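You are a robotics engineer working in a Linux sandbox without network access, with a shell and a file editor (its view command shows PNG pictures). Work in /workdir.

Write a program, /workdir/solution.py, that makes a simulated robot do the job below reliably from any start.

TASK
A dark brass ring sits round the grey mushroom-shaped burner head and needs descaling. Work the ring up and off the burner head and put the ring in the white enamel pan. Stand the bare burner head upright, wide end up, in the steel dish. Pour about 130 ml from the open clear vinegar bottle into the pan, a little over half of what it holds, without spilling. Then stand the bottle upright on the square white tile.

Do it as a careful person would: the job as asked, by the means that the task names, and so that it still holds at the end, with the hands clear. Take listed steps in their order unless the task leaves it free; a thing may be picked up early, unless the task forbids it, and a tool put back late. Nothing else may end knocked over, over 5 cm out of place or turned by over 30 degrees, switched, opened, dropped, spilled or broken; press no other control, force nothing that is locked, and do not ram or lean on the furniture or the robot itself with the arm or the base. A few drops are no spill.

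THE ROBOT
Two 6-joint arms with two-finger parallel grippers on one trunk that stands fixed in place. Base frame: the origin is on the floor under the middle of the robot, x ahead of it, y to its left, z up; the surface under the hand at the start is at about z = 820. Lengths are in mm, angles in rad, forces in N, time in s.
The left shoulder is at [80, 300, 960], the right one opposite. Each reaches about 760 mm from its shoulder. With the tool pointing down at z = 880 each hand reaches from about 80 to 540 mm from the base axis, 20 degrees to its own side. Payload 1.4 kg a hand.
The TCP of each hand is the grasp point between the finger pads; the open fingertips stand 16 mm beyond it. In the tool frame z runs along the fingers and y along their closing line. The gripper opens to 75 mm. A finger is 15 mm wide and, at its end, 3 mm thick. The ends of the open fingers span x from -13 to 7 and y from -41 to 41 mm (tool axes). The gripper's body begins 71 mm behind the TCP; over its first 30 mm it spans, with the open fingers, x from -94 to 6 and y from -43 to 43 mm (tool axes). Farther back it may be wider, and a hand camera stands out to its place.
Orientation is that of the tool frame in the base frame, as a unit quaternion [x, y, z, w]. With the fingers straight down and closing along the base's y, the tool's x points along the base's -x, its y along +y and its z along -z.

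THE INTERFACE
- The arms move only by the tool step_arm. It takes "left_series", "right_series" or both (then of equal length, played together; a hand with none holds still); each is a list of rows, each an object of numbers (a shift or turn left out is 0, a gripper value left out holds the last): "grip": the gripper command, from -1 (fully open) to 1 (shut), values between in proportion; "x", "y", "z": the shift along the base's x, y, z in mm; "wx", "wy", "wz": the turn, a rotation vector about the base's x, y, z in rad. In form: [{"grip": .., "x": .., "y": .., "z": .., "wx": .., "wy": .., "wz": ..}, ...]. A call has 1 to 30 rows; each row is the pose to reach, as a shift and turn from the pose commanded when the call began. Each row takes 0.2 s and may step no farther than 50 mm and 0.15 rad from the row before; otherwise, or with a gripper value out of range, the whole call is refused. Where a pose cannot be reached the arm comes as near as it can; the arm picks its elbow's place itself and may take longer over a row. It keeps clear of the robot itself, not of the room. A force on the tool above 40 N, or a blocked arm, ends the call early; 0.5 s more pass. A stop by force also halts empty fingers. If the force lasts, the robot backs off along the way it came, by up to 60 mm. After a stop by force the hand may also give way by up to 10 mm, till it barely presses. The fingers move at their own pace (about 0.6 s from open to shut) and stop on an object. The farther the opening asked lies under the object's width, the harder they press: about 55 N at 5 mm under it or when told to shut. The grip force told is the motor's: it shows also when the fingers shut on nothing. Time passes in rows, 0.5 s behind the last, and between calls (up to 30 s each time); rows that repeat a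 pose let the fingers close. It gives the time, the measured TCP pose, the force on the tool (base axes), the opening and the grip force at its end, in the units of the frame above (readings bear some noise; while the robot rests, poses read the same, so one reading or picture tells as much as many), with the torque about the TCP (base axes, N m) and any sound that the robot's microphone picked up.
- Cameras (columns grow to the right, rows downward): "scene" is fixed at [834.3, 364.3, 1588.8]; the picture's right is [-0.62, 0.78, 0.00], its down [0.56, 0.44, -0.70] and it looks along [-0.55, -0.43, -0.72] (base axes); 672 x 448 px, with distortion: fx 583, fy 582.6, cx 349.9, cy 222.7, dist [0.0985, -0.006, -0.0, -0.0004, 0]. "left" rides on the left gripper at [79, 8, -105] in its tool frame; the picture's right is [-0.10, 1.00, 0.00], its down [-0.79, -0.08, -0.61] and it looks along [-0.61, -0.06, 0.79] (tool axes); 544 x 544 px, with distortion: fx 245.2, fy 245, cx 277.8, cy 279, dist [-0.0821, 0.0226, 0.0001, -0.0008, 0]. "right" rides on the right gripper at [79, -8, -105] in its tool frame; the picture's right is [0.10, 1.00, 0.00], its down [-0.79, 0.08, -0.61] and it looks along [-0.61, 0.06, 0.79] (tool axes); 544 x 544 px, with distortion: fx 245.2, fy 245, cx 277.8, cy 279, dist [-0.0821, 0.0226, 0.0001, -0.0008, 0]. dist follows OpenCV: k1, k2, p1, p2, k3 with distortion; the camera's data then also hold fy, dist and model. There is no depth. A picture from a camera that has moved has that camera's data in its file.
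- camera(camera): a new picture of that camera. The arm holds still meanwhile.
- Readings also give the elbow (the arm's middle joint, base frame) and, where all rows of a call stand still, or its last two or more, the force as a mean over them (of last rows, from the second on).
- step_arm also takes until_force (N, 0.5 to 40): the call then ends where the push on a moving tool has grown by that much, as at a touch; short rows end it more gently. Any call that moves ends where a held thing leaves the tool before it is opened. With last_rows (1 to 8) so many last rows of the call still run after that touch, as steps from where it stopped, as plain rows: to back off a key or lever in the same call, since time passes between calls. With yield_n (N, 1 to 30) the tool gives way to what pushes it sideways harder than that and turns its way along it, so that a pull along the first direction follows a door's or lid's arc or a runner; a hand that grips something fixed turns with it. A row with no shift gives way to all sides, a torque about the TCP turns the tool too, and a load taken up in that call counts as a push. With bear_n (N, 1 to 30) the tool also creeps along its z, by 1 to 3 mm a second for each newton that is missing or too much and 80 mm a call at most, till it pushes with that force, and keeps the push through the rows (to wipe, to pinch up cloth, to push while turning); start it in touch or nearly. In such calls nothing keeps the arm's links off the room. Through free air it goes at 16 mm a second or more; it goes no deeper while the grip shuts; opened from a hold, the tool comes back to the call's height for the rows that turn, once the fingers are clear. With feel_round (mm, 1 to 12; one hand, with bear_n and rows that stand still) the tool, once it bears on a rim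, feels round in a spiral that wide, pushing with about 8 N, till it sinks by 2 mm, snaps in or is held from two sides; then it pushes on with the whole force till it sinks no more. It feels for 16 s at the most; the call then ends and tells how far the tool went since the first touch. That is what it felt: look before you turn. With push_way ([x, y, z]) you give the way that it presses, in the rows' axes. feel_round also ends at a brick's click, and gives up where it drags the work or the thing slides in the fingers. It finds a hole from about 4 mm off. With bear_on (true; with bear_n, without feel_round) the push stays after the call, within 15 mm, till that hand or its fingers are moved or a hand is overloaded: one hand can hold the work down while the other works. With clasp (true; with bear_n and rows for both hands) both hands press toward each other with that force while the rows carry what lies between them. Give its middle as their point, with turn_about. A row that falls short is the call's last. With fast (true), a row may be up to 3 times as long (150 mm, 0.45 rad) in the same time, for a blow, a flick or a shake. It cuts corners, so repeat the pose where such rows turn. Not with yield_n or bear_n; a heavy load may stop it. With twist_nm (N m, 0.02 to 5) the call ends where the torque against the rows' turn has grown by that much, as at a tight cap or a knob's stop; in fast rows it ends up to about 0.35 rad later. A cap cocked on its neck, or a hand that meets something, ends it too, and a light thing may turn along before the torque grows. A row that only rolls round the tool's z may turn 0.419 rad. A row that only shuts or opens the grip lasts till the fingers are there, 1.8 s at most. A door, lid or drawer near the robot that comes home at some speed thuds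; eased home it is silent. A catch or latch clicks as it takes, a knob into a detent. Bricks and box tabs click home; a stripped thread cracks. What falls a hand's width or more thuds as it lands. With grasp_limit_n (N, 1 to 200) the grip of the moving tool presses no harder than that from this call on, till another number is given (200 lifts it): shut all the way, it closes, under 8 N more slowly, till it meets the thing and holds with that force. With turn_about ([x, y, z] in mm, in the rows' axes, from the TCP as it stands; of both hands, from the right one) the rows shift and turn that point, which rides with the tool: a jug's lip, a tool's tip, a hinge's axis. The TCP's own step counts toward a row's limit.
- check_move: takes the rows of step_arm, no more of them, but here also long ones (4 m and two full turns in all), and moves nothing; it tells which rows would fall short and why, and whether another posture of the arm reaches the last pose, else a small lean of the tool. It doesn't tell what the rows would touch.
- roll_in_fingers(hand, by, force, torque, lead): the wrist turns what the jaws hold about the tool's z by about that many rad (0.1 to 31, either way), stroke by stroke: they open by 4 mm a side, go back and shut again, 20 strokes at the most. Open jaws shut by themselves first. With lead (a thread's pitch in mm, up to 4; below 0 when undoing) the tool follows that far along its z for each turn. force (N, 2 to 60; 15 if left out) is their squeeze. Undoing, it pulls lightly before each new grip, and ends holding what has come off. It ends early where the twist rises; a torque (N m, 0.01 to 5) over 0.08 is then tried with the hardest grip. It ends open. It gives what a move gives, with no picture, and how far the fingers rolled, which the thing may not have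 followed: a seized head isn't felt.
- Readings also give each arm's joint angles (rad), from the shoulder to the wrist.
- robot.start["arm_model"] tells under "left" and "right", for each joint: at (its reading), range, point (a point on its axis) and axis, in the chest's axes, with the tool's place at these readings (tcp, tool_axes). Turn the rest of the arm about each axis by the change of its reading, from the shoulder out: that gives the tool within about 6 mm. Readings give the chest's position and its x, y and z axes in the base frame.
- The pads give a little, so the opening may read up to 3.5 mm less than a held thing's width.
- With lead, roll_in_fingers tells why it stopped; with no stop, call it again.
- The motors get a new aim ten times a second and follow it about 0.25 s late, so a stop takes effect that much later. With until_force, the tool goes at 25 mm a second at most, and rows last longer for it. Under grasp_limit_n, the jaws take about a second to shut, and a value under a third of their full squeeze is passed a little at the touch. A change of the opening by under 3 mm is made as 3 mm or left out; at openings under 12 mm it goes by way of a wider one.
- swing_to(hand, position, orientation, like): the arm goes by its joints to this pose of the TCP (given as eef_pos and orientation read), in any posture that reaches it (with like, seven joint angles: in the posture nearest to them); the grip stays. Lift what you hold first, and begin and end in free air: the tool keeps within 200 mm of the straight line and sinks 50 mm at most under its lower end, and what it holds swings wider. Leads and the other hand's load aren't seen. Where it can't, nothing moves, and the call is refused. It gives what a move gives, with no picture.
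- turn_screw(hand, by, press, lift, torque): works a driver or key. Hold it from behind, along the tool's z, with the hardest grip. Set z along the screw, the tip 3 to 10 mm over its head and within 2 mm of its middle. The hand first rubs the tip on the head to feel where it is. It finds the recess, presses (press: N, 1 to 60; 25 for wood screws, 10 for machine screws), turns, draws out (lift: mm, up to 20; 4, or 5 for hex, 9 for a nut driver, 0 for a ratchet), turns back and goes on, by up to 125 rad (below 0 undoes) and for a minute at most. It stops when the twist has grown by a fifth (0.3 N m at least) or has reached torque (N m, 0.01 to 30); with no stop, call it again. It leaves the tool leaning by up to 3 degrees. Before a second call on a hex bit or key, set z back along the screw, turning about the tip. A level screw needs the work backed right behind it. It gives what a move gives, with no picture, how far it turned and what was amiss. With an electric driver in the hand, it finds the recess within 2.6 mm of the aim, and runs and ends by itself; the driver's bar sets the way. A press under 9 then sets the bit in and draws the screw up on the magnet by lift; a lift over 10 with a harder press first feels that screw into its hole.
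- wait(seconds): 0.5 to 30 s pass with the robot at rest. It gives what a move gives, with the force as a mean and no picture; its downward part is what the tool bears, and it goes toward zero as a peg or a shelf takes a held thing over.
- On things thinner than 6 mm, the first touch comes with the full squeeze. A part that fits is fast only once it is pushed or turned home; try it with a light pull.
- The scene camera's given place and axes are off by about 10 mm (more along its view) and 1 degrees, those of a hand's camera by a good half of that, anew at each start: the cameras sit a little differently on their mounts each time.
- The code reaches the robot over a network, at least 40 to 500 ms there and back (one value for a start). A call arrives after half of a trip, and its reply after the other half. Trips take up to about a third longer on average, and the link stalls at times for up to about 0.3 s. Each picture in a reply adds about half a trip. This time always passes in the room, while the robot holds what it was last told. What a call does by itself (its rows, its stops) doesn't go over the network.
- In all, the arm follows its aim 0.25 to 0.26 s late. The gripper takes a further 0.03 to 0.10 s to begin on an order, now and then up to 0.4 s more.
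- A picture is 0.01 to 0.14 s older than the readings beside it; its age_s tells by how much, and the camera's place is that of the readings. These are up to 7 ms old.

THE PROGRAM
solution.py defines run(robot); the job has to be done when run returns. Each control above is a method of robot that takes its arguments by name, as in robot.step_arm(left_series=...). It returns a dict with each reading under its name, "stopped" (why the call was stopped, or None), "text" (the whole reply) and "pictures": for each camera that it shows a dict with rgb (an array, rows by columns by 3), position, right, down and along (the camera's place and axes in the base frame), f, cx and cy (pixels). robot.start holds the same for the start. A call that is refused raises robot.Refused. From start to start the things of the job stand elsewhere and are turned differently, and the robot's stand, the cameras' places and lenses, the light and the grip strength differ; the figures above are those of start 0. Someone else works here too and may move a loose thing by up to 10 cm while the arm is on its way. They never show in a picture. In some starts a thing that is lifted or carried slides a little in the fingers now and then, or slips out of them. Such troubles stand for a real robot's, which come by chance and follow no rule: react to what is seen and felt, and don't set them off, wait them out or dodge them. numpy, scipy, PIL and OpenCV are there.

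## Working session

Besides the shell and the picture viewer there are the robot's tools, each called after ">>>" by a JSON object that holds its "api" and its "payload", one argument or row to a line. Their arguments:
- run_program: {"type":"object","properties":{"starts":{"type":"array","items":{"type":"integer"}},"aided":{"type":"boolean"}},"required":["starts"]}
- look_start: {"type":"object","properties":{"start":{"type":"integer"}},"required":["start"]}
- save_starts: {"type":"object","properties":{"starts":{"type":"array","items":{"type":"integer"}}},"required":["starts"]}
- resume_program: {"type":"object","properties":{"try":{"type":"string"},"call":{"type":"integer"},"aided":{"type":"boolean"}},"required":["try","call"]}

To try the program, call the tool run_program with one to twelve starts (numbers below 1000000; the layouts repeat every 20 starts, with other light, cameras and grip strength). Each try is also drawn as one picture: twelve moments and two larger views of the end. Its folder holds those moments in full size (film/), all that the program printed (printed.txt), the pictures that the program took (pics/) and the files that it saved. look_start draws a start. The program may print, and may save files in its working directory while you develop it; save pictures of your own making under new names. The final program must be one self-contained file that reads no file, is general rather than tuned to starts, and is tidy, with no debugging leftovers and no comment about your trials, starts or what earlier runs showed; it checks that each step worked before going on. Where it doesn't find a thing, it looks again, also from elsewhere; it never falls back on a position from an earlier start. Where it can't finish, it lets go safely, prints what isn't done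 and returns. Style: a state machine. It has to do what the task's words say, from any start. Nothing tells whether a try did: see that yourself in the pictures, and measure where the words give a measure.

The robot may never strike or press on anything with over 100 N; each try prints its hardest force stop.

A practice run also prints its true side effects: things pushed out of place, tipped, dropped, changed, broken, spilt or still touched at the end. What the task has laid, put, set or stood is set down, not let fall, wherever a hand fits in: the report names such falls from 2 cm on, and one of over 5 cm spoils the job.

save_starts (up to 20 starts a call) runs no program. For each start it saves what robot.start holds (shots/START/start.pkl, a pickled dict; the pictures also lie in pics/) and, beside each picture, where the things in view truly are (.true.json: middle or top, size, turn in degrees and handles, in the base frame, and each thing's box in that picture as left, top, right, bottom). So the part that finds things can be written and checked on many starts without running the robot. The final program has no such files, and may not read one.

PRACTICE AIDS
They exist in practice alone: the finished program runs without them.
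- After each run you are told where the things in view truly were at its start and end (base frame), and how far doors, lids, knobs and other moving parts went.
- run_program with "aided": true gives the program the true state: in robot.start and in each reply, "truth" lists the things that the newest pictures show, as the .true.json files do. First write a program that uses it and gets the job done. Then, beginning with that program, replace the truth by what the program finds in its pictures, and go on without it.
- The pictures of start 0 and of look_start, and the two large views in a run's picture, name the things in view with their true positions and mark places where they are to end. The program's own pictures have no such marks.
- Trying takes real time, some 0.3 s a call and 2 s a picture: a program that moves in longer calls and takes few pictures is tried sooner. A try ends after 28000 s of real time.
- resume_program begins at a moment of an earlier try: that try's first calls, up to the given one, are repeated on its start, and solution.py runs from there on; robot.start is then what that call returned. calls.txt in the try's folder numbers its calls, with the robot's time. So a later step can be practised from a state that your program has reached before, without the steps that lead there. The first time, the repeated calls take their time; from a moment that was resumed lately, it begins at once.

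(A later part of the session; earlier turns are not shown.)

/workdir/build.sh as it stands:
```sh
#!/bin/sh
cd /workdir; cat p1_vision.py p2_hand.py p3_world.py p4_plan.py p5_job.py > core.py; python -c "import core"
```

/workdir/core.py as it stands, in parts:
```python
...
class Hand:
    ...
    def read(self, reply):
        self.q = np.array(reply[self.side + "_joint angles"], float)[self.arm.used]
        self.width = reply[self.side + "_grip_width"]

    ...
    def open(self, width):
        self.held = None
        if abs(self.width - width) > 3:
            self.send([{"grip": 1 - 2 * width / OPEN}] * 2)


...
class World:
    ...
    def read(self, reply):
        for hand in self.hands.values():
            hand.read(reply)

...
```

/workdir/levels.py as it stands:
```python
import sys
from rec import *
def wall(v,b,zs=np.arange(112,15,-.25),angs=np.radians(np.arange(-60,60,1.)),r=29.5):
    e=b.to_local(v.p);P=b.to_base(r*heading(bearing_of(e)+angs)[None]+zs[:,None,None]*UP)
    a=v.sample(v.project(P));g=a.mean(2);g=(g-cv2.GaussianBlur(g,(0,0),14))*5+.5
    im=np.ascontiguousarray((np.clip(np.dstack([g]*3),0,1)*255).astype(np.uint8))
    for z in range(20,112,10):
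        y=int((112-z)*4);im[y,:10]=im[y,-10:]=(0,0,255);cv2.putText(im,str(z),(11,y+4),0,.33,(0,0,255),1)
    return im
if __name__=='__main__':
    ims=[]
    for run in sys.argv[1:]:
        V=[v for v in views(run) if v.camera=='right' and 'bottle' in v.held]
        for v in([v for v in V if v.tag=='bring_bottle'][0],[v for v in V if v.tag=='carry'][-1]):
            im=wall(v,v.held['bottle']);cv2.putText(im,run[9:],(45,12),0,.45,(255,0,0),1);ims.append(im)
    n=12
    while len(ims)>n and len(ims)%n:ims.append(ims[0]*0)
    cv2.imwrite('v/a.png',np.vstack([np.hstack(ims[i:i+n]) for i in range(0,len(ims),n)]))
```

View /workdir/v/a.png

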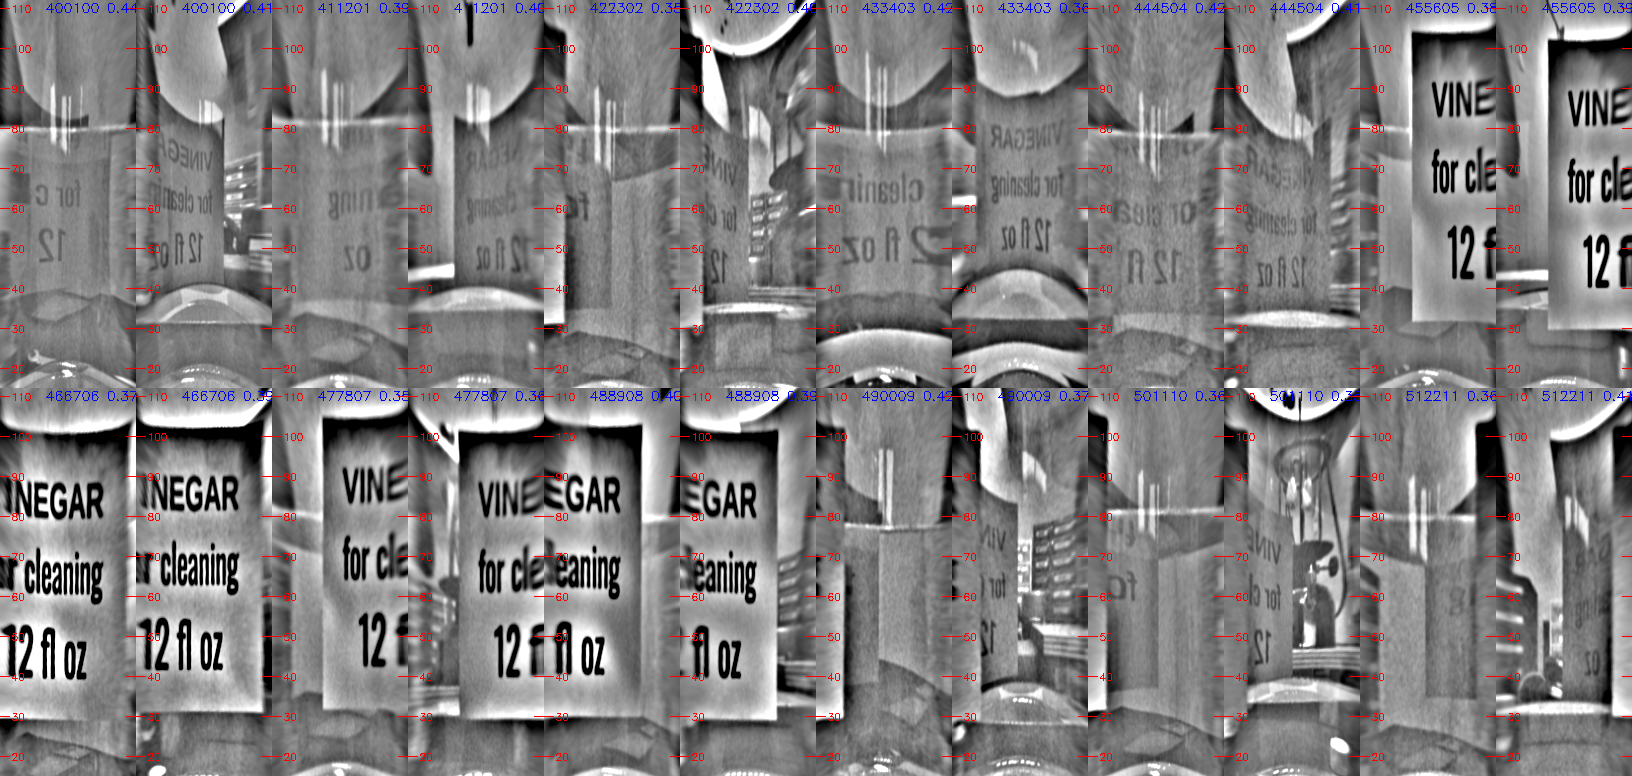

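View /workdir/runs/026_start477807/film.png

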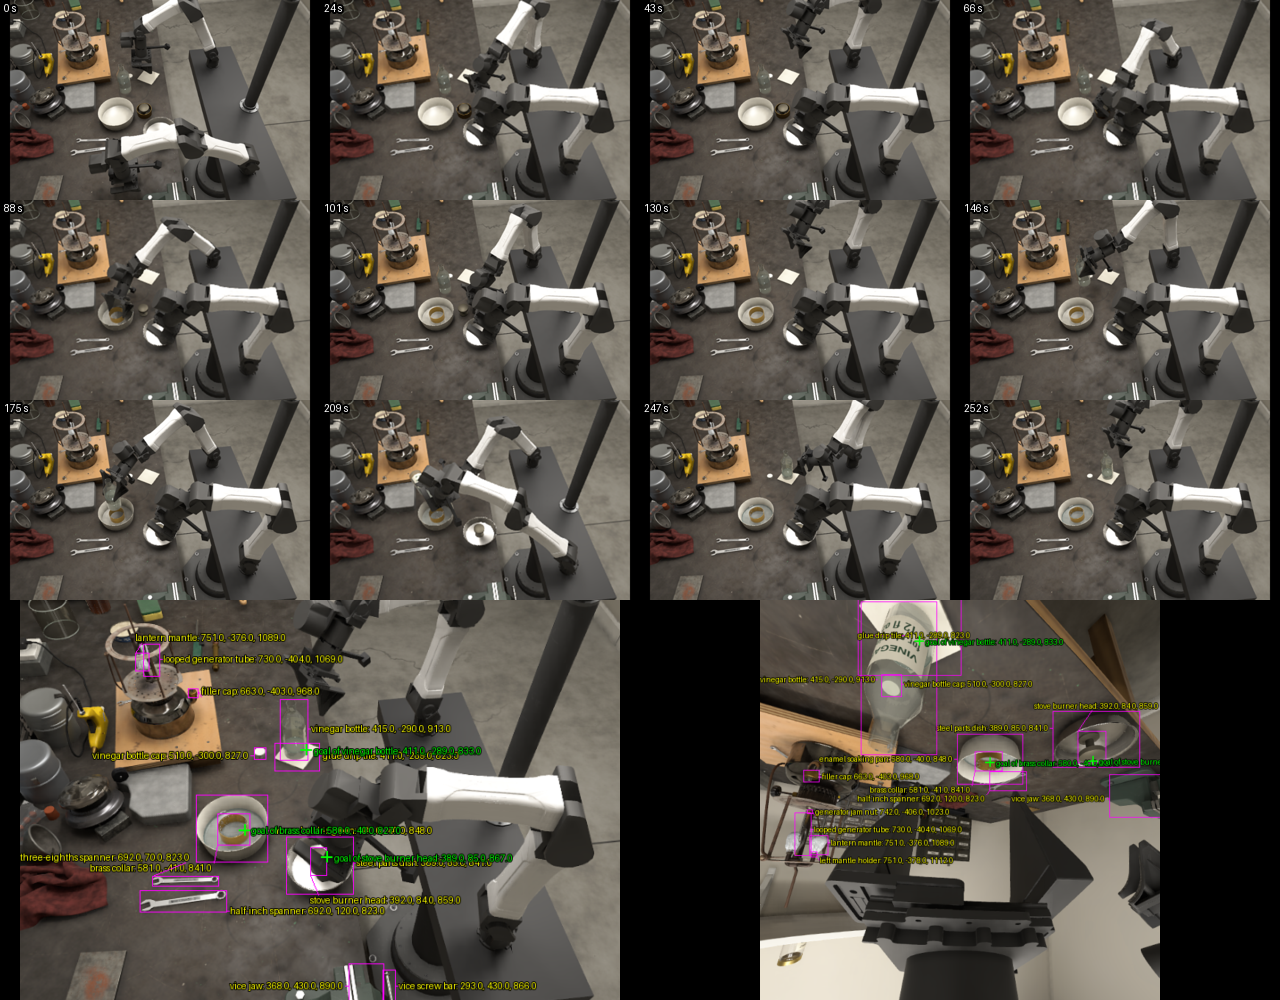

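```bash
cd /workdir; sed -i 's/\btrials\b/guesses/g; s/\btrial\b/outcome/g' p3_world.py; ./build.sh; python - <<'E'
import re,ast,collections
s=open('core.py').read();t=ast.parse(s)
names=collections.Counter(re.findall(r'[A-Za-z_]\w*',s))
defs=[n.name for n in ast.walk(t) if isinstance(n,(ast.FunctionDef,ast.ClassDef))]+[n.id for n in ast.walk(t) if isinstance(n,ast.Name) and isinstance(n.ctx,ast.Store)]+[n.attr for n in ast.walk(t) if isinstance(n,ast.Attribute) and isinstance(n.ctx,ast.Store)]+[a.asname or a.name for n in ast.walk(t) if isinstance(n,(ast.Import,ast.ImportFrom)) for a in n.names]
print('unused',sorted({d for d in defs if names[d]<2}))
print([l for l in s.split('\n') if len(l)>100]); print(re.findall(r'.*(?:open\(\W*["\']|truth|pickle|imwrite|imread).*',s))
E
sed -n 1,94p p2_hand.py; diff core.py solution.py
```

```text
unused []
[]
[]


# ----------------------------------------------------------------------------------- hands

STICTION = np.radians([0.19, 0.39, 0.37, 0.31, 0.28, 0.23])     # lead that gets a joint moving
STIFFNESS = np.array([80e3, 80e3, 80e3, 10e3, 10e3, 10e3])      # N mm per rad
WEIGHT = {"ring": 0.6, "head": 1.0, "bottle": 2.5}              # N
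OPEN = 75.0
SQUEEZE = 80.0          # N; under a limit the fingers close gently
FINGER_EDGES = [[(6, 2, 17), (6, 8, -9), (6, 28, -58), (6, 28, -71)], [(6, 0, 17), (6, 0, -71)],
                [(-7, 2, 16), (-85, 26, -62), (-85, 0, -71)]]
BODY = np.array(list(itertools.product((-94, -60, -27, 6), (-43, -14, 14, 43), (-71, -101))), float)
LINK_RADIUS = 45.0
SPARE = np.array([0.03, 0.03, 0.13, 0.03, 0.12, 0.03])          # range that plans leave unused


class Trouble(Exception):
    """A step did not go as planned."""


def spaced(corners, step):
    """Points along a chain of lines, no farther apart than the step."""
    corners = np.array(corners, float)
    return np.vstack([np.linspace(a, b, 1 + int(np.ceil(np.linalg.norm(b - a) / step)))
                      for a, b in zip(corners, corners[1:])])


def tool_axes(bearing, pitch):
    """Fingers pointing at this bearing and this far under the level, the camera below them."""
    along = np.cos(pitch) * heading(bearing) - np.sin(pitch) * UP
    across = heading(bearing + np.pi / 2)
    return np.c_[np.cross(across, along), across, along]


def between(start, goal, share):
    (p0, R0), (p1, R1) = start, goal
    return p0 + share * (p1 - p0), turn(share * turn_vector(R1 @ R0.T)) @ R0


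def angle_about(axis, a, b):
    """The turn about an axis that takes a toward b."""
    return np.arctan2(np.linalg.det([axis, a, b]), a @ b - (a @ axis) * (b @ axis))


def gap(start, goal):
    """Distance and angle between two poses."""
    return np.linalg.norm(goal[0] - start[0]), np.linalg.norm(turn_vector(goal[1] @ start[1].T))


def span(start, goal):
    """The length of a move, a turn counting as the way of a point 250 mm out."""
    shift, angle = gap(start, goal)
    return max(shift, 250 * angle)


class Arm:
    """The kinematics of one arm."""

    def __init__(self, model, chest):
        self.used = [k for k, axis in enumerate(model["axis"]) if np.linalg.norm(axis) > 0.5]
        self.rest, self.range, points, axes = (np.array(model[key], float)[self.used]
                                               for key in ("at", "range", "point", "axis"))
        self.points, self.axes = points + chest, unit(axes)
        upper, fore = np.diff(self.points[1:4], axis=0)
        self.bend = angle_about(self.axes[2], upper, fore)
        self.range[2, 0] = self.rest[2] - self.bend + 0.12      # keeps the elbow bent
        self.range[4] += (0.1, -0.1)                            # and the wrist's axes apart
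        self.tool = (np.array(model["tcp"]) + chest,
                     Rotation.from_matrix(np.transpose(model["tool_axes"])).as_matrix())

    def chain(self, q):
        """The tool's pose and a point and the axis of each joint."""
        R, shift = np.eye(3), np.zeros(3)
        points, axes = np.empty((6, 3)), np.empty((6, 3))
        for k, Q in enumerate(turn(self.axes * (q - self.rest)[:, None])):
            points[k], axes[k] = R @ self.points[k] + shift, R @ self.axes[k]
            R = R @ Q
            shift = points[k] - R @ self.points[k]
        return R @ self.tool[0] + shift, R @ self.tool[1], points, axes

    def pose(self, q):
        return self.chain(q)[:2]

    def solve(self, pose):
        """The joint angles for this pose, or None if it is out of reach."""
        base, shoulder, elbow, wrist, fifth, sixth = self.points
        upright, across, _, _, yaw, roll = self.axes
        centre = sixth + (fifth - sixth) @ roll * roll
        Q = pose[1] @ self.tool[1].T
        wanted = pose[0] + Q @ (centre - self.tool[0]) - base
        swing = angle_about(upright, centre - base, wanted)
        wanted, Q = turn(-swing * upright) @ wanted + base, turn(-swing * upright) @ Q
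        pitch = angle_about(across, roll, Q @ roll)
        Q = turn(-pitch * across) @ Q
956c956
<             guesses = []
---
>             trials = []
960,961c960,961
<                 outcome = world.absorb(views)
<                 support, seen, agreeing = world.evidence(name, views, outcome[0])
---
>                 trial = world.absorb(views)
>                 support, seen, agreeing = world.evidence(name, views, trial[0])
964,966c964,966
<                     guesses.append((support * seen / (seen + 0.35), found, outcome))
<             if guesses:
<                 _, found, outcome = max(guesses, key=lambda entry: entry[0])
---
>                     trials.append((support * seen / (seen + 0.35), found, trial))
>             if trials:
>                 _, found, trial = max(trials, key=lambda entry: entry[0])
968c968
<                 return outcome
---
>                 return trial
```

```bash
cd /workdir; cp core.py solution.py; cp core.py old/core_027.py
```

```text
(no output)
```

>>> {"api": "run_program", "payload": {
  "starts": [523312,534413,545514,556615,567716,578817,589918,600019,611103,622204,633308,644407]
}}

```text
start 523312: the program ran to its end; ended at 184 s after 136 calls; force stops 0; side effects: none; picture: runs/027_start523312/film.png
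truly, at the start (base frame, mm): brass collar middle [450.0, 0.0, 837.0], turned -90.0 degrees; enamel soaking pan middle [580.0, 10.0, 848.0], turned -90.0 degrees; stove burner head middle [450.0, 0.0, 845.0], turned -90.0 degrees; steel parts dish middle [480.0, 199.0, 841.0], turned -104.0 degrees; vinegar bottle middle [523.0, -168.0, 907.0], turned -87.0 degrees; glue drip tile middle [367.0, -210.0, 823.0], turned -172.0 degrees; vinegar bottle cap middle [510.0, -250.0, 827.0], turned -90.0 degrees; vice jaw middle [368.0, 480.0, 890.0], slid to 0.0 (shut 0.0, open 80.0); vice screw bar middle [293.0, 480.0, 866.0], turned to 0.0 degrees (shut 0.0, open 200.0); filler cap middle [663.0, -353.0, 968.0], turned -90.0 degrees; half-inch spanner middle [692.0, 170.0, 823.0], turned 1.0 degrees; pressure lantern middle [740.0, -350.0, 1052.0], turned -90.0 degrees; plywood work stand middle [750.0, -369.0, 852.0], turned -84.0 degrees; fuel valve wheel middle [754.0, -426.0, 989.0], turned to 0.0 degrees (shut 0.0, open 180.0); lantern bail middle [770.0, -392.0, 1003.0], turned to -0.0 degrees (shut 0.0, open 160.0); hard foam pad middle [780.0, -128.0, 840.0], turned -90.0 degrees
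truly, at the end (base frame, mm): brass collar middle [581.0, 10.0, 841.0], turned -87.0 degrees; enamel soaking pan middle [580.0, 10.0, 848.0], turned -90.0 degrees; stove burner head middle [476.0, 200.0, 859.0], turned -95.0 degrees; steel parts dish middle [480.0, 199.0, 841.0], turned -104.0 degrees; vinegar bottle middle [373.0, -209.0, 913.0], turned -115.0 degrees; glue drip tile middle [367.0, -210.0, 823.0], turned -172.0 degrees; vinegar bottle cap middle [510.0, -250.0, 827.0], turned -90.0 degrees; vice jaw middle [368.0, 480.0, 890.0], slid to 0.0 (shut 0.0, open 80.0); vice screw bar middle [293.0, 480.0, 866.0], turned to 0.0 degrees (shut 0.0, open 200.0); filler cap middle [663.0, -353.0, 968.0], turned -90.0 degrees; looped generator tube middle [730.0, -354.0, 1069.0], turned -90.0 degrees; lantern mantle middle [751.0, -326.0, 1089.0], turned -90.0 degrees; generator jam nut middle [742.0, -356.0, 1023.0], turned to 0.0 degrees (shut 0.0, open 1440.0); left mantle holder middle [751.0, -328.0, 1112.0], turned to 0.0 degrees (shut 0.0, open 8.0); half-inch spanner middle [692.0, 170.0, 823.0], turned 1.0 degrees; lantern mantle middle [751.0, -369.0, 1088.0], turned -90.0 degrees
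truly, parts that move: vice jaw slides from 0 (shut) to 80 (open) mm: 0 at the start, 0 to 0 on the way, 0 at the end; vice screw bar turns from 0 (shut) to 200 (open) degrees: 0 at the start, 0 to 0 on the way, 0 at the end; fuel valve wheel turns from 0 (shut) to 180 (open) degrees: 0 at the start, 0 to 0 on the way, 0 at the end; lantern bail turns from 0 (shut) to 160 (open) degrees: -0 at the start, -0 to -0 on the way, -0 at the end; generator jam nut turns from 0 (shut) to 1440 (open) degrees: 0 at the start, 0 to 0 on the way, 0 at the end; right mantle holder turns from 0 (shut) to 8 (open) degrees: -0 at the start, -0 to -0 on the way, -0 at the end; left mantle holder turns from 0 (shut) to 8 (open) degrees: 0 at the start, 0 to 0 on the way, 0 at the end
About 129 ml have been poured.

start 534413: the program ran to its end; ended at 190 s after 148 calls; force stops 0; side effects: none; picture: runs/027_start534413/film.png
truly, at the start (base frame, mm): brass collar middle [550.0, -50.0, 837.0], turned -90.0 degrees; enamel soaking pan middle [680.0, -40.0, 848.0], turned -90.0 degrees; stove burner head middle [550.0, -50.0, 845.0], turned -90.0 degrees; steel parts dish middle [545.0, 155.0, 841.0], turned 156.0 degrees; vinegar bottle middle [621.0, -176.0, 907.0], turned 77.0 degrees; glue drip tile middle [490.0, -277.0, 823.0], turned -55.0 degrees; vice screw bar middle [393.0, 430.0, 866.0], turned to 0.0 degrees (shut 0.0, open 200.0); vice jaw middle [468.0, 430.0, 890.0], slid to 0.0 (shut 0.0, open 80.0); vinegar bottle cap middle [610.0, -300.0, 827.0], turned -90.0 degrees; filler cap middle [763.0, -403.0, 968.0], turned -90.0 degrees
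truly, at the end (base frame, mm): brass collar middle [679.0, -41.0, 841.0], turned -83.0 degrees; enamel soaking pan middle [680.0, -40.0, 848.0], turned -90.0 degrees; stove burner head middle [546.0, 154.0, 859.0], turned -102.0 degrees; steel parts dish middle [545.0, 155.0, 841.0], turned 156.0 degrees; vinegar bottle middle [491.0, -278.0, 913.0], turned 67.0 degrees; glue drip tile middle [490.0, -277.0, 823.0], turned -55.0 degrees; vice screw bar middle [393.0, 430.0, 866.0], turned to 0.0 degrees (shut 0.0, open 200.0); vice jaw middle [468.0, 430.0, 890.0], slid to 0.0 (shut 0.0, open 80.0); vinegar bottle cap middle [610.0, -300.0, 827.0], turned -90.0 degrees; filler cap middle [763.0, -403.0, 968.0], turned -90.0 degrees
truly, parts that move: vice screw bar turns from 0 (shut) to 200 (open) degrees: 0 at the start, 0 to 0 on the way, 0 at the end; vice jaw slides from 0 (shut) to 80 (open) mm: 0 at the start, 0 to 0 on the way, 0 at the end; generator jam nut turns from 0 (shut) to 1440 (open) degrees: 0 at the start, 0 to 0 on the way, 0 at the end; left mantle holder turns from 0 (shut) to 8 (open) degrees: 0 at the start, 0 to 0 on the way, 0 at the end; fuel valve wheel turns from 0 (shut) to 180 (open) degrees: 0 at the start, 0 to 0 on the way, 0 at the end
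About 136 ml have been poured.

start 545514: the program ran to its end; ended at 343 s after 225 calls; force stops 0; side effects: none; picture: runs/027_start545514/film.png
truly, at the start (base frame, mm): brass collar middle [500.0, -50.0, 837.0], turned -90.0 degrees; enamel soaking pan middle [630.0, -40.0, 848.0], turned -90.0 degrees; stove burner head middle [500.0, -50.0, 845.0], turned -90.0 degrees; steel parts dish middle [452.0, 137.0, 841.0], turned -175.0 degrees; vinegar bottle middle [601.0, -232.0, 907.0], turned -88.0 degrees; glue drip tile middle [441.0, -198.0, 823.0], turned -146.0 degrees; vice jaw middle [418.0, 430.0, 890.0], slid to 0.0 (shut 0.0, open 80.0); vinegar bottle cap middle [560.0, -300.0, 827.0], turned -90.0 degrees; vice screw bar middle [343.0, 430.0, 866.0], turned to 0.0 degrees (shut 0.0, open 200.0); three-eighths spanner middle [742.0, 70.0, 823.0], turned -6.0 degrees; filler cap middle [713.0, -403.0, 968.0], turned -90.0 degrees; steel stove plate middle [900.0, 280.0, 824.0], turned -96.0 degrees; pressure lantern middle [790.0, -400.0, 1052.0], turned -90.0 degrees; plywood work stand middle [800.0, -419.0, 852.0], turned -84.0 degrees; hard foam pad middle [830.0, -178.0, 840.0], turned -90.0 degrees
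truly, at the end (base frame, mm): brass collar middle [631.0, -41.0, 841.0], turned -75.0 degrees; enamel soaking pan middle [630.0, -40.0, 848.0], turned -90.0 degrees; stove burner head middle [450.0, 138.0, 859.0], turned -109.0 degrees; steel parts dish middle [452.0, 137.0, 841.0], turned -175.0 degrees; vinegar bottle middle [444.0, -198.0, 913.0], turned -85.0 degrees; glue drip tile middle [441.0, -198.0, 823.0], turned -146.0 degrees; vice jaw middle [418.0, 430.0, 890.0], slid to 0.0 (shut 0.0, open 80.0); vice screw bar middle [343.0, 430.0, 866.0], turned to 0.0 degrees (shut 0.0, open 200.0); vinegar bottle cap middle [560.0, -300.0, 827.0], turned -90.0 degrees; filler cap middle [713.0, -403.0, 968.0], turned -90.0 degrees; half-inch spanner middle [742.0, 120.0, 823.0], turned 1.0 degrees
truly, parts that move: vice jaw slides from 0 (shut) to 80 (open) mm: 0 at the start, 0 to 0 on the way, 0 at the end; vice screw bar turns from 0 (shut) to 200 (open) degrees: 0 at the start, 0 to 0 on the way, 0 at the end; generator jam nut turns from 0 (shut) to 1440 (open) degrees: 0 at the start, 0 to 0 on the way, 0 at the end; left mantle holder turns from 0 (shut) to 8 (open) degrees: 0 at the start, 0 to 0 on the way, 0 at the end; lantern bail turns from 0 (shut) to 160 (open) degrees: -0 at the start, -0 to -0 on the way, -0 at the end; fuel valve wheel turns from 0 (shut) to 180 (open) degrees: 0 at the start, 0 to 0 on the way, 0 at the end
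lift: stopped in row 10 (right hand): the held thing left the tool; the commanded pose is now the measured one
carry: stopped in row 13 (right hand): the held thing left the tool; the commanded pose is now the measured one
About 131 ml have been poured.

start 556615: the program ran to its end; ended at 261 s after 185 calls; force stops 0; side effects: none; picture: runs/027_start556615/film.png
truly, at the start (base frame, mm): brass collar middle [500.0, -100.0, 837.0], turned -90.0 degrees; enamel soaking pan middle [630.0, -90.0, 848.0], turned -90.0 degrees; stove burner head middle [500.0, -100.0, 845.0], turned -90.0 degrees; steel parts dish middle [440.0, 97.0, 841.0], turned 79.0 degrees; vinegar bottle middle [612.0, -230.0, 907.0], turned -2.0 degrees; glue drip tile middle [461.0, -323.0, 823.0], turned 74.0 degrees; vice jaw middle [418.0, 380.0, 890.0], slid to 0.0 (shut 0.0, open 80.0); vice screw bar middle [343.0, 380.0, 866.0], turned to 0.0 degrees (shut 0.0, open 200.0); vinegar bottle cap middle [560.0, -350.0, 827.0], turned -90.0 degrees; filler cap middle [713.0, -453.0, 968.0], turned -90.0 degrees; half-inch spanner middle [742.0, 70.0, 823.0], turned 1.0 degrees; three-eighths spanner middle [742.0, 20.0, 823.0], turned -6.0 degrees; hard foam pad middle [830.0, -228.0, 840.0], turned -90.0 degrees; pressure lantern middle [790.0, -450.0, 1052.0], turned -90.0 degrees; plywood work stand middle [800.0, -469.0, 852.0], turned -84.0 degrees
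truly, at the end (base frame, mm): brass collar middle [630.0, -91.0, 841.0], turned -76.0 degrees; enamel soaking pan middle [630.0, -90.0, 848.0], turned -90.0 degrees; stove burner head middle [437.0, 95.0, 859.0], turned -69.0 degrees; steel parts dish middle [440.0, 97.0, 841.0], turned 79.0 degrees; vinegar bottle middle [466.0, -326.0, 913.0], turned -12.0 degrees; glue drip tile middle [461.0, -323.0, 823.0], turned 74.0 degrees; vice jaw middle [418.0, 380.0, 890.0], slid to 0.0 (shut 0.0, open 80.0); vice screw bar middle [343.0, 380.0, 866.0], turned to 0.0 degrees (shut 0.0, open 200.0); vinegar bottle cap middle [560.0, -350.0, 827.0], turned -90.0 degrees; filler cap middle [713.0, -453.0, 968.0], turned -90.0 degrees
truly, parts that move: vice jaw slides from 0 (shut) to 80 (open) mm: 0 at the start, 0 to 0 on the way, 0 at the end; vice screw bar turns from 0 (shut) to 200 (open) degrees: 0 at the start, 0 to 0 on the way, 0 at the end; generator jam nut turns from 0 (shut) to 1440 (open) degrees: 0 at the start, 0 to 0 on the way, 0 at the end; left mantle holder turns from 0 (shut) to 8 (open) degrees: 0 at the start, 0 to 0 on the way, 0 at the end; fuel valve wheel turns from 0 (shut) to 180 (open) degrees: 0 at the start, 0 to 0 on the way, 0 at the end; lantern bail turns from 0 (shut) to 160 (open) degrees: -0 at the start, -0 to -0 on the way, -0 at the end
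lift: stopped in row 12 (right hand): the held thing left the tool; the commanded pose is now the measured one
lift: stopped in row 7 (right hand): the held thing left the tool; the commanded pose is now the measured one
About 134 ml have been poured.

start 567716: the program ran to its end; ended at 187 s after 149 calls; force stops 0; side effects: none; picture: runs/027_start567716/film.png
truly, at the start (base frame, mm): brass collar middle [500.0, 0.0, 837.0], turned -90.0 degrees; enamel soaking pan middle [630.0, 10.0, 848.0], turned -90.0 degrees; stove burner head middle [500.0, 0.0, 845.0], turned -90.0 degrees; steel parts dish middle [442.0, 188.0, 841.0], turned 105.0 degrees; vinegar bottle middle [569.0, -167.0, 907.0], turned 141.0 degrees; glue drip tile middle [418.0, -162.0, 823.0], turned 154.0 degrees; vinegar bottle cap middle [560.0, -250.0, 827.0], turned -90.0 degrees; vice jaw middle [418.0, 480.0, 890.0], slid to 0.0 (shut 0.0, open 80.0); vice screw bar middle [343.0, 480.0, 866.0], turned to 0.0 degrees (shut 0.0, open 200.0); filler cap middle [713.0, -353.0, 968.0], turned -90.0 degrees; half-inch spanner middle [742.0, 170.0, 823.0], turned 1.0 degrees; three-eighths spanner middle [742.0, 120.0, 823.0], turned -6.0 degrees; pressure lantern middle [790.0, -350.0, 1052.0], turned -90.0 degrees; plywood work stand middle [800.0, -369.0, 852.0], turned -84.0 degrees; fuel valve wheel middle [804.0, -426.0, 989.0], turned to 0.0 degrees (shut 0.0, open 180.0); lantern bail middle [820.0, -392.0, 1003.0], turned to -0.0 degrees (shut 0.0, open 160.0)
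truly, at the end (base frame, mm): brass collar middle [632.0, 12.0, 841.0], turned -100.0 degrees; enamel soaking pan middle [630.0, 10.0, 848.0], turned -90.0 degrees; stove burner head middle [441.0, 190.0, 859.0], turned -94.0 degrees; steel parts dish middle [442.0, 188.0, 841.0], turned 105.0 degrees; vinegar bottle middle [416.0, -161.0, 913.0], turned 149.0 degrees; glue drip tile middle [418.0, -162.0, 823.0], turned 154.0 degrees; vinegar bottle cap middle [560.0, -250.0, 827.0], turned -90.0 degrees; vice jaw middle [418.0, 480.0, 890.0], slid to 0.0 (shut 0.0, open 80.0); vice screw bar middle [343.0, 480.0, 866.0], turned to 0.0 degrees (shut 0.0, open 200.0); filler cap middle [713.0, -353.0, 968.0], turned -90.0 degrees; looped generator tube middle [780.0, -354.0, 1069.0], turned -90.0 degrees; half-inch spanner middle [742.0, 170.0, 823.0], turned 1.0 degrees
truly, parts that move: vice jaw slides from 0 (shut) to 80 (open) mm: 0 at the start, 0 to 0 on the way, 0 at the end; vice screw bar turns from 0 (shut) to 200 (open) degrees: 0 at the start, 0 to 0 on the way, 0 at the end; fuel valve wheel turns from 0 (shut) to 180 (open) degrees: 0 at the start, 0 to 0 on the way, 0 at the end; lantern bail turns from 0 (shut) to 160 (open) degrees: -0 at the start, -0 to -0 on the way, -0 at the end; generator jam nut turns from 0 (shut) to 1440 (open) degrees: 0 at the start, 0 to 0 on the way, 0 at the end; left mantle holder turns from 0 (shut) to 8 (open) degrees: 0 at the start, 0 to 0 on the way, 0 at the end
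About 134 ml have been poured.

start 578817: the program ran to its end; ended at 185 s after 146 calls; force stops 0; side effects: none; picture: runs/027_start578817/film.png
truly, at the start (base frame, mm): brass collar middle [500.0, -50.0, 837.0], turned -90.0 degrees; enamel soaking pan middle [630.0, -40.0, 848.0], turned -90.0 degrees; stove burner head middle [500.0, -50.0, 845.0], turned -90.0 degrees; steel parts dish middle [531.0, 151.0, 841.0], turned -72.0 degrees; vinegar bottle middle [599.0, -168.0, 907.0], turned 2.0 degrees; glue drip tile middle [443.0, -183.0, 823.0], turned -115.0 degrees; vice jaw middle [418.0, 430.0, 890.0], slid to 0.0 (shut 0.0, open 80.0); vinegar bottle cap middle [560.0, -300.0, 827.0], turned -90.0 degrees; vice screw bar middle [343.0, 430.0, 866.0], turned to 0.0 degrees (shut 0.0, open 200.0); half-inch spanner middle [742.0, 120.0, 823.0], turned 1.0 degrees; three-eighths spanner middle [742.0, 70.0, 823.0], turned -6.0 degrees; filler cap middle [713.0, -403.0, 968.0], turned -90.0 degrees; steel stove plate middle [900.0, 280.0, 824.0], turned -96.0 degrees; pressure lantern middle [790.0, -400.0, 1052.0], turned -90.0 degrees; plywood work stand middle [800.0, -419.0, 852.0], turned -84.0 degrees; hard foam pad middle [830.0, -178.0, 840.0], turned -90.0 degrees
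truly, at the end (base frame, mm): brass collar middle [620.0, -48.0, 841.0], turned -72.0 degrees; enamel soaking pan middle [630.0, -40.0, 848.0], turned -90.0 degrees; stove burner head middle [532.0, 152.0, 859.0], turned -99.0 degrees; steel parts dish middle [531.0, 151.0, 841.0], turned -72.0 degrees; vinegar bottle middle [442.0, -182.0, 913.0], turned 5.0 degrees; glue drip tile middle [443.0, -183.0, 823.0], turned -115.0 degrees; vice jaw middle [418.0, 430.0, 890.0], slid to 0.0 (shut 0.0, open 80.0); vice screw bar middle [343.0, 430.0, 866.0], turned to 0.0 degrees (shut 0.0, open 200.0); vinegar bottle cap middle [560.0, -300.0, 827.0], turned -90.0 degrees; filler cap middle [713.0, -403.0, 968.0], turned -90.0 degrees
truly, parts that move: vice jaw slides from 0 (shut) to 80 (open) mm: 0 at the start, 0 to 0 on the way, 0 at the end; vice screw bar turns from 0 (shut) to 200 (open) degrees: 0 at the start, 0 to 0 on the way, 0 at the end; generator jam nut turns from 0 (shut) to 1440 (open) degrees: 0 at the start, 0 to 0 on the way, 0 at the end; left mantle holder turns from 0 (shut) to 8 (open) degrees: 0 at the start, 0 to 0 on the way, 0 at the end
About 127 ml have been poured.

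start 589918: the program ran to its end; ended at 195 s after 150 calls; force stops 0; side effects: none; picture: runs/027_start589918/film.png
truly, at the start (base frame, mm): brass collar middle [550.0, -100.0, 837.0], turned -90.0 degrees; enamel soaking pan middle [680.0, -90.0, 848.0], turned -90.0 degrees; stove burner head middle [550.0, -100.0, 845.0], turned -90.0 degrees; steel parts dish middle [491.0, 64.0, 841.0], turned -2.0 degrees; vinegar bottle middle [628.0, -286.0, 907.0], turned 101.0 degrees; glue drip tile middle [463.0, -303.0, 823.0], turned 79.0 degrees; vice screw bar middle [393.0, 380.0, 866.0], turned to 0.0 degrees (shut 0.0, open 200.0); vice jaw middle [468.0, 380.0, 890.0], slid to 0.0 (shut 0.0, open 80.0); vinegar bottle cap middle [610.0, -350.0, 827.0], turned -90.0 degrees; filler cap middle [763.0, -453.0, 968.0], turned -90.0 degrees
truly, at the end (base frame, mm): brass collar middle [682.0, -92.0, 841.0], turned -83.0 degrees; enamel soaking pan middle [680.0, -90.0, 848.0], turned -90.0 degrees; stove burner head middle [492.0, 69.0, 859.0], turned -76.0 degrees; steel parts dish middle [491.0, 64.0, 841.0], turned -2.0 degrees; vinegar bottle middle [470.0, -302.0, 913.0], turned 101.0 degrees; glue drip tile middle [463.0, -303.0, 823.0], turned 79.0 degrees; vice screw bar middle [393.0, 380.0, 866.0], turned to 0.0 degrees (shut 0.0, open 200.0); vice jaw middle [468.0, 380.0, 890.0], slid to 0.0 (shut 0.0, open 80.0); vinegar bottle cap middle [610.0, -350.0, 827.0], turned -90.0 degrees
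truly, parts that move: vice screw bar turns from 0 (shut) to 200 (open) degrees: 0 at the start, 0 to 0 on the way, 0 at the end; vice jaw slides from 0 (shut) to 80 (open) mm: 0 at the start, 0 to 0 on the way, 0 at the end; generator jam nut turns from 0 (shut) to 1440 (open) degrees: 0 at the start, 0 to 0 on the way, 0 at the end; left mantle holder turns from 0 (shut) to 8 (open) degrees: 0 at the start, 0 to 0 on the way, 0 at the end; lantern bail turns from 0 (shut) to 160 (open) degrees: -0 at the start, -0 to -0 on the way, -0 at the end; fuel valve wheel turns from 0 (shut) to 180 (open) degrees: 0 at the start, 0 to 0 on the way, 0 at the end
About 132 ml have been poured.

start 600019: the program ran to its end; ended at 207 s after 140 calls; force stops 0; side effects: none; picture: runs/027_start600019/film.png
truly, at the start (base frame, mm): brass collar middle [450.0, -50.0, 837.0], turned -90.0 degrees; enamel soaking pan middle [580.0, -40.0, 848.0], turned -90.0 degrees; stove burner head middle [450.0, -50.0, 845.0], turned -90.0 degrees; steel parts dish middle [449.0, 160.0, 841.0], turned 113.0 degrees; vinegar bottle middle [504.0, -201.0, 907.0], turned -11.0 degrees; glue drip tile middle [384.0, -264.0, 823.0], turned 63.0 degrees; vinegar bottle cap middle [510.0, -300.0, 827.0], turned -90.0 degrees; vice jaw middle [368.0, 430.0, 890.0], slid to 0.0 (shut 0.0, open 80.0); vice screw bar middle [293.0, 430.0, 866.0], turned to 0.0 degrees (shut 0.0, open 200.0); half-inch spanner middle [692.0, 120.0, 823.0], turned 1.0 degrees; filler cap middle [663.0, -403.0, 968.0], turned -90.0 degrees; three-eighths spanner middle [692.0, 70.0, 823.0], turned -6.0 degrees; steel stove plate middle [850.0, 280.0, 824.0], turned -96.0 degrees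; pressure lantern middle [740.0, -400.0, 1052.0], turned -90.0 degrees; plywood work stand middle [750.0, -419.0, 852.0], turned -84.0 degrees; hard foam pad middle [780.0, -178.0, 840.0], turned -90.0 degrees
truly, at the end (base frame, mm): brass collar middle [582.0, -42.0, 841.0], turned -85.0 degrees; enamel soaking pan middle [580.0, -40.0, 848.0], turned -90.0 degrees; stove burner head middle [450.0, 164.0, 859.0], turned -54.0 degrees; steel parts dish middle [449.0, 160.0, 841.0], turned 113.0 degrees; vinegar bottle middle [388.0, -265.0, 913.0], turned -38.0 degrees; glue drip tile middle [384.0, -264.0, 823.0], turned 62.0 degrees; vice jaw middle [368.0, 430.0, 890.0], slid to 0.0 (shut 0.0, open 80.0); vinegar bottle cap middle [510.0, -300.0, 827.0], turned -90.0 degrees; vice screw bar middle [293.0, 430.0, 866.0], turned to 0.0 degrees (shut 0.0, open 200.0); filler cap middle [663.0, -403.0, 968.0], turned -90.0 degrees; half-inch spanner middle [692.0, 120.0, 823.0], turned 1.0 degrees; looped generator tube middle [730.0, -404.0, 1069.0], turned -90.0 degrees; lantern mantle middle [751.0, -376.0, 1089.0], turned -90.0 degrees; left mantle holder middle [751.0, -378.0, 1112.0], turned to 0.0 degrees (shut 0.0, open 8.0); generator jam nut middle [742.0, -406.0, 1023.0], turned to 0.0 degrees (shut 0.0, open 1440.0); three-eighths spanner middle [692.0, 70.0, 823.0], turned -6.0 degrees
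truly, parts that move: vice jaw slides from 0 (shut) to 80 (open) mm: 0 at the start, 0 to 0 on the way, 0 at the end; vice screw bar turns from 0 (shut) to 200 (open) degrees: 0 at the start, 0 to 0 on the way, 0 at the end; lantern bail turns from 0 (shut) to 160 (open) degrees: -0 at the start, -0 to -0 on the way, -0 at the end; left mantle holder turns from 0 (shut) to 8 (open) degrees: 0 at the start, 0 to 0 on the way, 0 at the end; generator jam nut turns from 0 (shut) to 1440 (open) degrees: 0 at the start, 0 to 0 on the way, 0 at the end
About 139 ml have been poured.

start 611103: the program ran to its end; ended at 200 s after 138 calls; force stops 0; side effects: none; picture: runs/027_start611103/film.png
truly, at the start (base frame, mm): brass collar middle [550.0, 0.0, 837.0], turned -90.0 degrees; enamel soaking pan middle [680.0, 10.0, 848.0], turned -90.0 degrees; stove burner head middle [550.0, 0.0, 845.0], turned -90.0 degrees; steel parts dish middle [494.0, 136.0, 841.0], turned 10.0 degrees; vinegar bottle middle [580.0, -161.0, 907.0], turned -160.0 degrees; glue drip tile middle [468.0, -185.0, 823.0], turned 103.0 degrees; vice screw bar middle [393.0, 480.0, 866.0], turned to 0.0 degrees (shut 0.0, open 200.0); vice jaw middle [468.0, 480.0, 890.0], slid to 0.0 (shut 0.0, open 80.0); vinegar bottle cap middle [610.0, -250.0, 827.0], turned -90.0 degrees; filler cap middle [763.0, -353.0, 968.0], turned -90.0 degrees; half-inch spanner middle [792.0, 170.0, 823.0], turned 1.0 degrees; three-eighths spanner middle [792.0, 120.0, 823.0], turned -6.0 degrees
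truly, at the end (base frame, mm): brass collar middle [684.0, 9.0, 841.0], turned -95.0 degrees; enamel soaking pan middle [680.0, 9.0, 848.0], turned -90.0 degrees; stove burner head middle [491.0, 136.0, 859.0], turned -72.0 degrees; steel parts dish middle [494.0, 136.0, 841.0], turned 11.0 degrees; vinegar bottle middle [469.0, -185.0, 913.0], turned -162.0 degrees; glue drip tile middle [468.0, -185.0, 823.0], turned 103.0 degrees; vice screw bar middle [393.0, 480.0, 866.0], turned to 0.0 degrees (shut 0.0, open 200.0); vice jaw middle [468.0, 480.0, 890.0], slid to 0.0 (shut 0.0, open 80.0); vinegar bottle cap middle [610.0, -250.0, 827.0], turned -90.0 degrees; filler cap middle [763.0, -353.0, 968.0], turned -90.0 degrees
truly, parts that move: vice screw bar turns from 0 (shut) to 200 (open) degrees: 0 at the start, 0 to 0 on the way, 0 at the end; vice jaw slides from 0 (shut) to 80 (open) mm: 0 at the start, 0 to 0 on the way, 0 at the end; generator jam nut turns from 0 (shut) to 1440 (open) degrees: 0 at the start, 0 to 0 on the way, 0 at the end; right mantle holder turns from 0 (shut) to 8 (open) degrees: -0 at the start, -0 to -0 on the way, -0 at the end; lantern bail turns from 0 (shut) to 160 (open) degrees: -0 at the start, -0 to -0 on the way, -0 at the end; left mantle holder turns from 0 (shut) to 8 (open) degrees: 0 at the start, 0 to 0 on the way, 0 at the end
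About 132 ml have been poured.

start 622204: the program ran to its end; ended at 229 s after 150 calls; force stops 0; side effects: none; picture: runs/027_start622204/film.png
truly, at the start (base frame, mm): brass collar middle [550.0, 0.0, 837.0], turned -90.0 degrees; enamel soaking pan middle [680.0, 10.0, 848.0], turned -90.0 degrees; stove burner head middle [550.0, 0.0, 845.0], turned -90.0 degrees; steel parts dish middle [616.0, 201.0, 841.0], turned 3.0 degrees; vinegar bottle middle [641.0, -172.0, 907.0], turned -151.0 degrees; glue drip tile middle [498.0, -222.0, 823.0], turned -43.0 degrees; vice screw bar middle [393.0, 480.0, 866.0], turned to 0.0 degrees (shut 0.0, open 200.0); vice jaw middle [468.0, 480.0, 890.0], slid to 0.0 (shut 0.0, open 80.0); vinegar bottle cap middle [610.0, -250.0, 827.0], turned -90.0 degrees; filler cap middle [763.0, -353.0, 968.0], turned -90.0 degrees; half-inch spanner middle [792.0, 170.0, 823.0], turned 1.0 degrees; three-eighths spanner middle [792.0, 120.0, 823.0], turned -6.0 degrees
truly, at the end (base frame, mm): brass collar middle [665.0, -43.0, 841.0], turned -99.0 degrees; enamel soaking pan middle [680.0, -58.0, 848.0], turned -90.0 degrees; stove burner head middle [615.0, 202.0, 859.0], turned -69.0 degrees; steel parts dish middle [616.0, 201.0, 841.0], turned 3.0 degrees; vinegar bottle middle [497.0, -224.0, 913.0], turned -153.0 degrees; glue drip tile middle [498.0, -222.0, 823.0], turned -43.0 degrees; vice screw bar middle [393.0, 480.0, 866.0], turned to 0.0 degrees (shut 0.0, open 200.0); vice jaw middle [468.0, 480.0, 890.0], slid to 0.0 (shut 0.0, open 80.0); vinegar bottle cap middle [610.0, -250.0, 827.0], turned -90.0 degrees; filler cap middle [763.0, -353.0, 968.0], turned -90.0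 degrees
truly, parts that move: vice screw bar turns from 0 (shut) to 200 (open) degrees: 0 at the start, 0 to 0 on the way, 0 at the end; vice jaw slides from 0 (shut) to 80 (open) mm: 0 at the start, 0 to 0 on the way, 0 at the end; left mantle holder turns from 0 (shut) to 8 (open) degrees: 0 at the start, 0 to 0 on the way, 0 at the end; fuel valve wheel turns from 0 (shut) to 180 (open) degrees: 0 at the start, 0 to 0 on the way, 0 at the end; lantern bail turns from 0 (shut) to 160 (open) degrees: -0 at the start, -0 to -0 on the way, -0 at the end
About 131 ml have been poured.

start 633308: the program ran to its end; ended at 247 s after 145 calls; force stops 0; side effects: none; picture: runs/027_start633308/film.png
truly, at the start (base frame, mm): brass collar middle [550.0, -50.0, 837.0], turned -90.0 degrees; enamel soaking pan middle [680.0, -40.0, 848.0], turned -90.0 degrees; stove burner head middle [550.0, -50.0, 845.0], turned -90.0 degrees; steel parts dish middle [592.0, 137.0, 841.0], turned -180.0 degrees; vinegar bottle middle [620.0, -203.0, 907.0], turned -31.0 degrees; glue drip tile middle [506.0, -244.0, 823.0], turned -68.0 degrees; vice screw bar middle [393.0, 430.0, 866.0], turned to 0.0 degrees (shut 0.0, open 200.0); vice jaw middle [468.0, 430.0, 890.0], slid to 0.0 (shut 0.0, open 80.0); vinegar bottle cap middle [610.0, -300.0, 827.0], turned -90.0 degrees; filler cap middle [763.0, -403.0, 968.0], turned -90.0 degrees
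truly, at the end (base frame, mm): brass collar middle [681.0, -43.0, 841.0], turned -80.0 degrees; enamel soaking pan middle [680.0, -40.0, 848.0], turned -90.0 degrees; stove burner head middle [589.0, 138.0, 859.0], turned -92.0 degrees; steel parts dish middle [592.0, 137.0, 841.0], turned -180.0 degrees; vinegar bottle middle [510.0, -244.0, 913.0], turned -34.0 degrees; glue drip tile middle [506.0, -244.0, 823.0], turned -68.0 degrees; vice screw bar middle [393.0, 430.0, 866.0], turned to 0.0 degrees (shut 0.0, open 200.0); vice jaw middle [468.0, 430.0, 890.0], slid to 0.0 (shut 0.0, open 80.0); vinegar bottle cap middle [610.0, -300.0, 827.0], turned -90.0 degrees; filler cap middle [763.0, -403.0, 968.0], turned -90.0 degrees
truly, parts that move: vice screw bar turns from 0 (shut) to 200 (open) degrees: 0 at the start, 0 to 0 on the way, 0 at the end; vice jaw slides from 0 (shut) to 80 (open) mm: 0 at the start, 0 to 0 on the way, 0 at the end; generator jam nut turns from 0 (shut) to 1440 (open) degrees: 0 at the start, 0 to 0 on the way, 0 at the end; left mantle holder turns from 0 (shut) to 8 (open) degrees: 0 at the start, 0 to 0 on the way, 0 at the end; lantern bail turns from 0 (shut) to 160 (open) degrees: -0 at the start, -0 to -0 on the way, -0 at the end; fuel valve wheel turns from 0 (shut) to 180 (open) degrees: 0 at the start, 0 to 0 on the way, 0 at the end
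About 140 ml have been poured.

start 644407: the program ran to its end; ended at 211 s after 166 calls; force stops 0; side effects: none; picture: runs/027_start644407/film.png
truly, at the start (base frame, mm): brass collar middle [450.0, -50.0, 837.0], turned -90.0 degrees; enamel soaking pan middle [580.0, -40.0, 848.0], turned -90.0 degrees; stove burner head middle [450.0, -50.0, 845.0], turned -90.0 degrees; steel parts dish middle [389.0, 85.0, 841.0], turned 79.0 degrees; vinegar bottle middle [537.0, -213.0, 907.0], turned 71.0 degrees; glue drip tile middle [411.0, -289.0, 823.0], turned 55.0 degrees; vinegar bottle cap middle [510.0, -300.0, 827.0], turned -90.0 degrees; vice jaw middle [368.0, 430.0, 890.0], slid to 0.0 (shut 0.0, open 80.0); half-inch spanner middle [692.0, 120.0, 823.0], turned 1.0 degrees; filler cap middle [663.0, -403.0, 968.0], turned -90.0 degrees; three-eighths spanner middle [692.0, 70.0, 823.0], turned -6.0 degrees; steel stove plate middle [850.0, 280.0, 824.0], turned -96.0 degrees; pressure lantern middle [740.0, -400.0, 1052.0], turned -90.0 degrees; plywood work stand middle [750.0, -419.0, 852.0], turned -84.0 degrees; hard foam pad middle [780.0, -178.0, 840.0], turned -90.0 degrees; fuel valve wheel middle [754.0, -476.0, 989.0], turned to 0.0 degrees (shut 0.0, open 180.0)
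truly, at the end (base frame, mm): brass collar middle [581.0, -41.0, 841.0], turned -87.0 degrees; enamel soaking pan middle [580.0, -40.0, 848.0], turned -90.0 degrees; stove burner head middle [392.0, 89.0, 859.0], turned -63.0 degrees; steel parts dish middle [389.0, 85.0, 841.0], turned 79.0 degrees; vinegar bottle middle [414.0, -287.0, 913.0], turned 39.0 degrees; glue drip tile middle [411.0, -289.0, 823.0], turned 55.0 degrees; vinegar bottle cap middle [510.0, -300.0, 827.0], turned -90.0 degrees; vice jaw middle [368.0, 430.0, 890.0], slid to 0.0 (shut 0.0, open 80.0); vice screw bar middle [293.0, 430.0, 866.0], turned to 0.0 degrees (shut 0.0, open 200.0); filler cap middle [663.0, -403.0, 968.0], turned -90.0 degrees; half-inch spanner middle [692.0, 120.0, 823.0], turned 1.0 degrees; looped generator tube middle [730.0, -404.0, 1069.0], turned -90.0 degrees; three-eighths spanner middle [692.0, 70.0, 823.0], turned -6.0 degrees; lantern mantle middle [751.0, -376.0, 1089.0], turned -90.0 degrees; generator jam nut middle [742.0, -406.0, 1023.0], turned to 0.0 degrees (shut 0.0, open 1440.0); left mantle holder middle [751.0, -378.0, 1112.0], turned to 0.0 degrees (shut 0.0, open 8.0)
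truly, parts that move: vice jaw slides from 0 (shut) to 80 (open) mm: 0 at the start, 0 to 0 on the way, 0 at the end; fuel valve wheel turns from 0 (shut) to 180 (open) degrees: 0 at the start, 0 to 0 on the way, 0 at the end; lantern bail turns from 0 (shut) to 160 (open) degrees: -0 at the start, -0 to -0 on the way, -0 at the end; vice screw bar turns from 0 (shut) to 200 (open) degrees: 0 at the start, 0 to 0 on the way, 0 at the end; left mantle holder turns from 0 (shut) to 8 (open) degrees: 0 at the start, 0 to 0 on the way, 0 at the end; generator jam nut turns from 0 (shut) to 1440 (open) degrees: 0 at the start, 0 to 0 on the way, 0 at the end
lift: stopped in row 7 (right hand): the held thing left the tool; the commanded pose is now the measured one
About 135 ml have been poured.
```

```bash
cd /workdir; python levels2.py $(ls runs | grep ^027_); ls runs/027_start622204/film; python - <<'E'
import cv2,numpy as np
a=cv2.imread('/workdir/runs/027_start622204/film.png');b=cv2.imread('/workdir/runs/027_start545514/film.png')
cv2.imwrite('/workdir/v/b.png',np.vstack([a[:600],b[:600]]))
E
```

```text
00_0s.png
01_22s.png
02_38s.png
03_53s.png
04_69s.png
05_87s.png
06_93s.png
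07_112s.png
08_136s.png
09_164s.png
10_206s.png
11_229s.png
```

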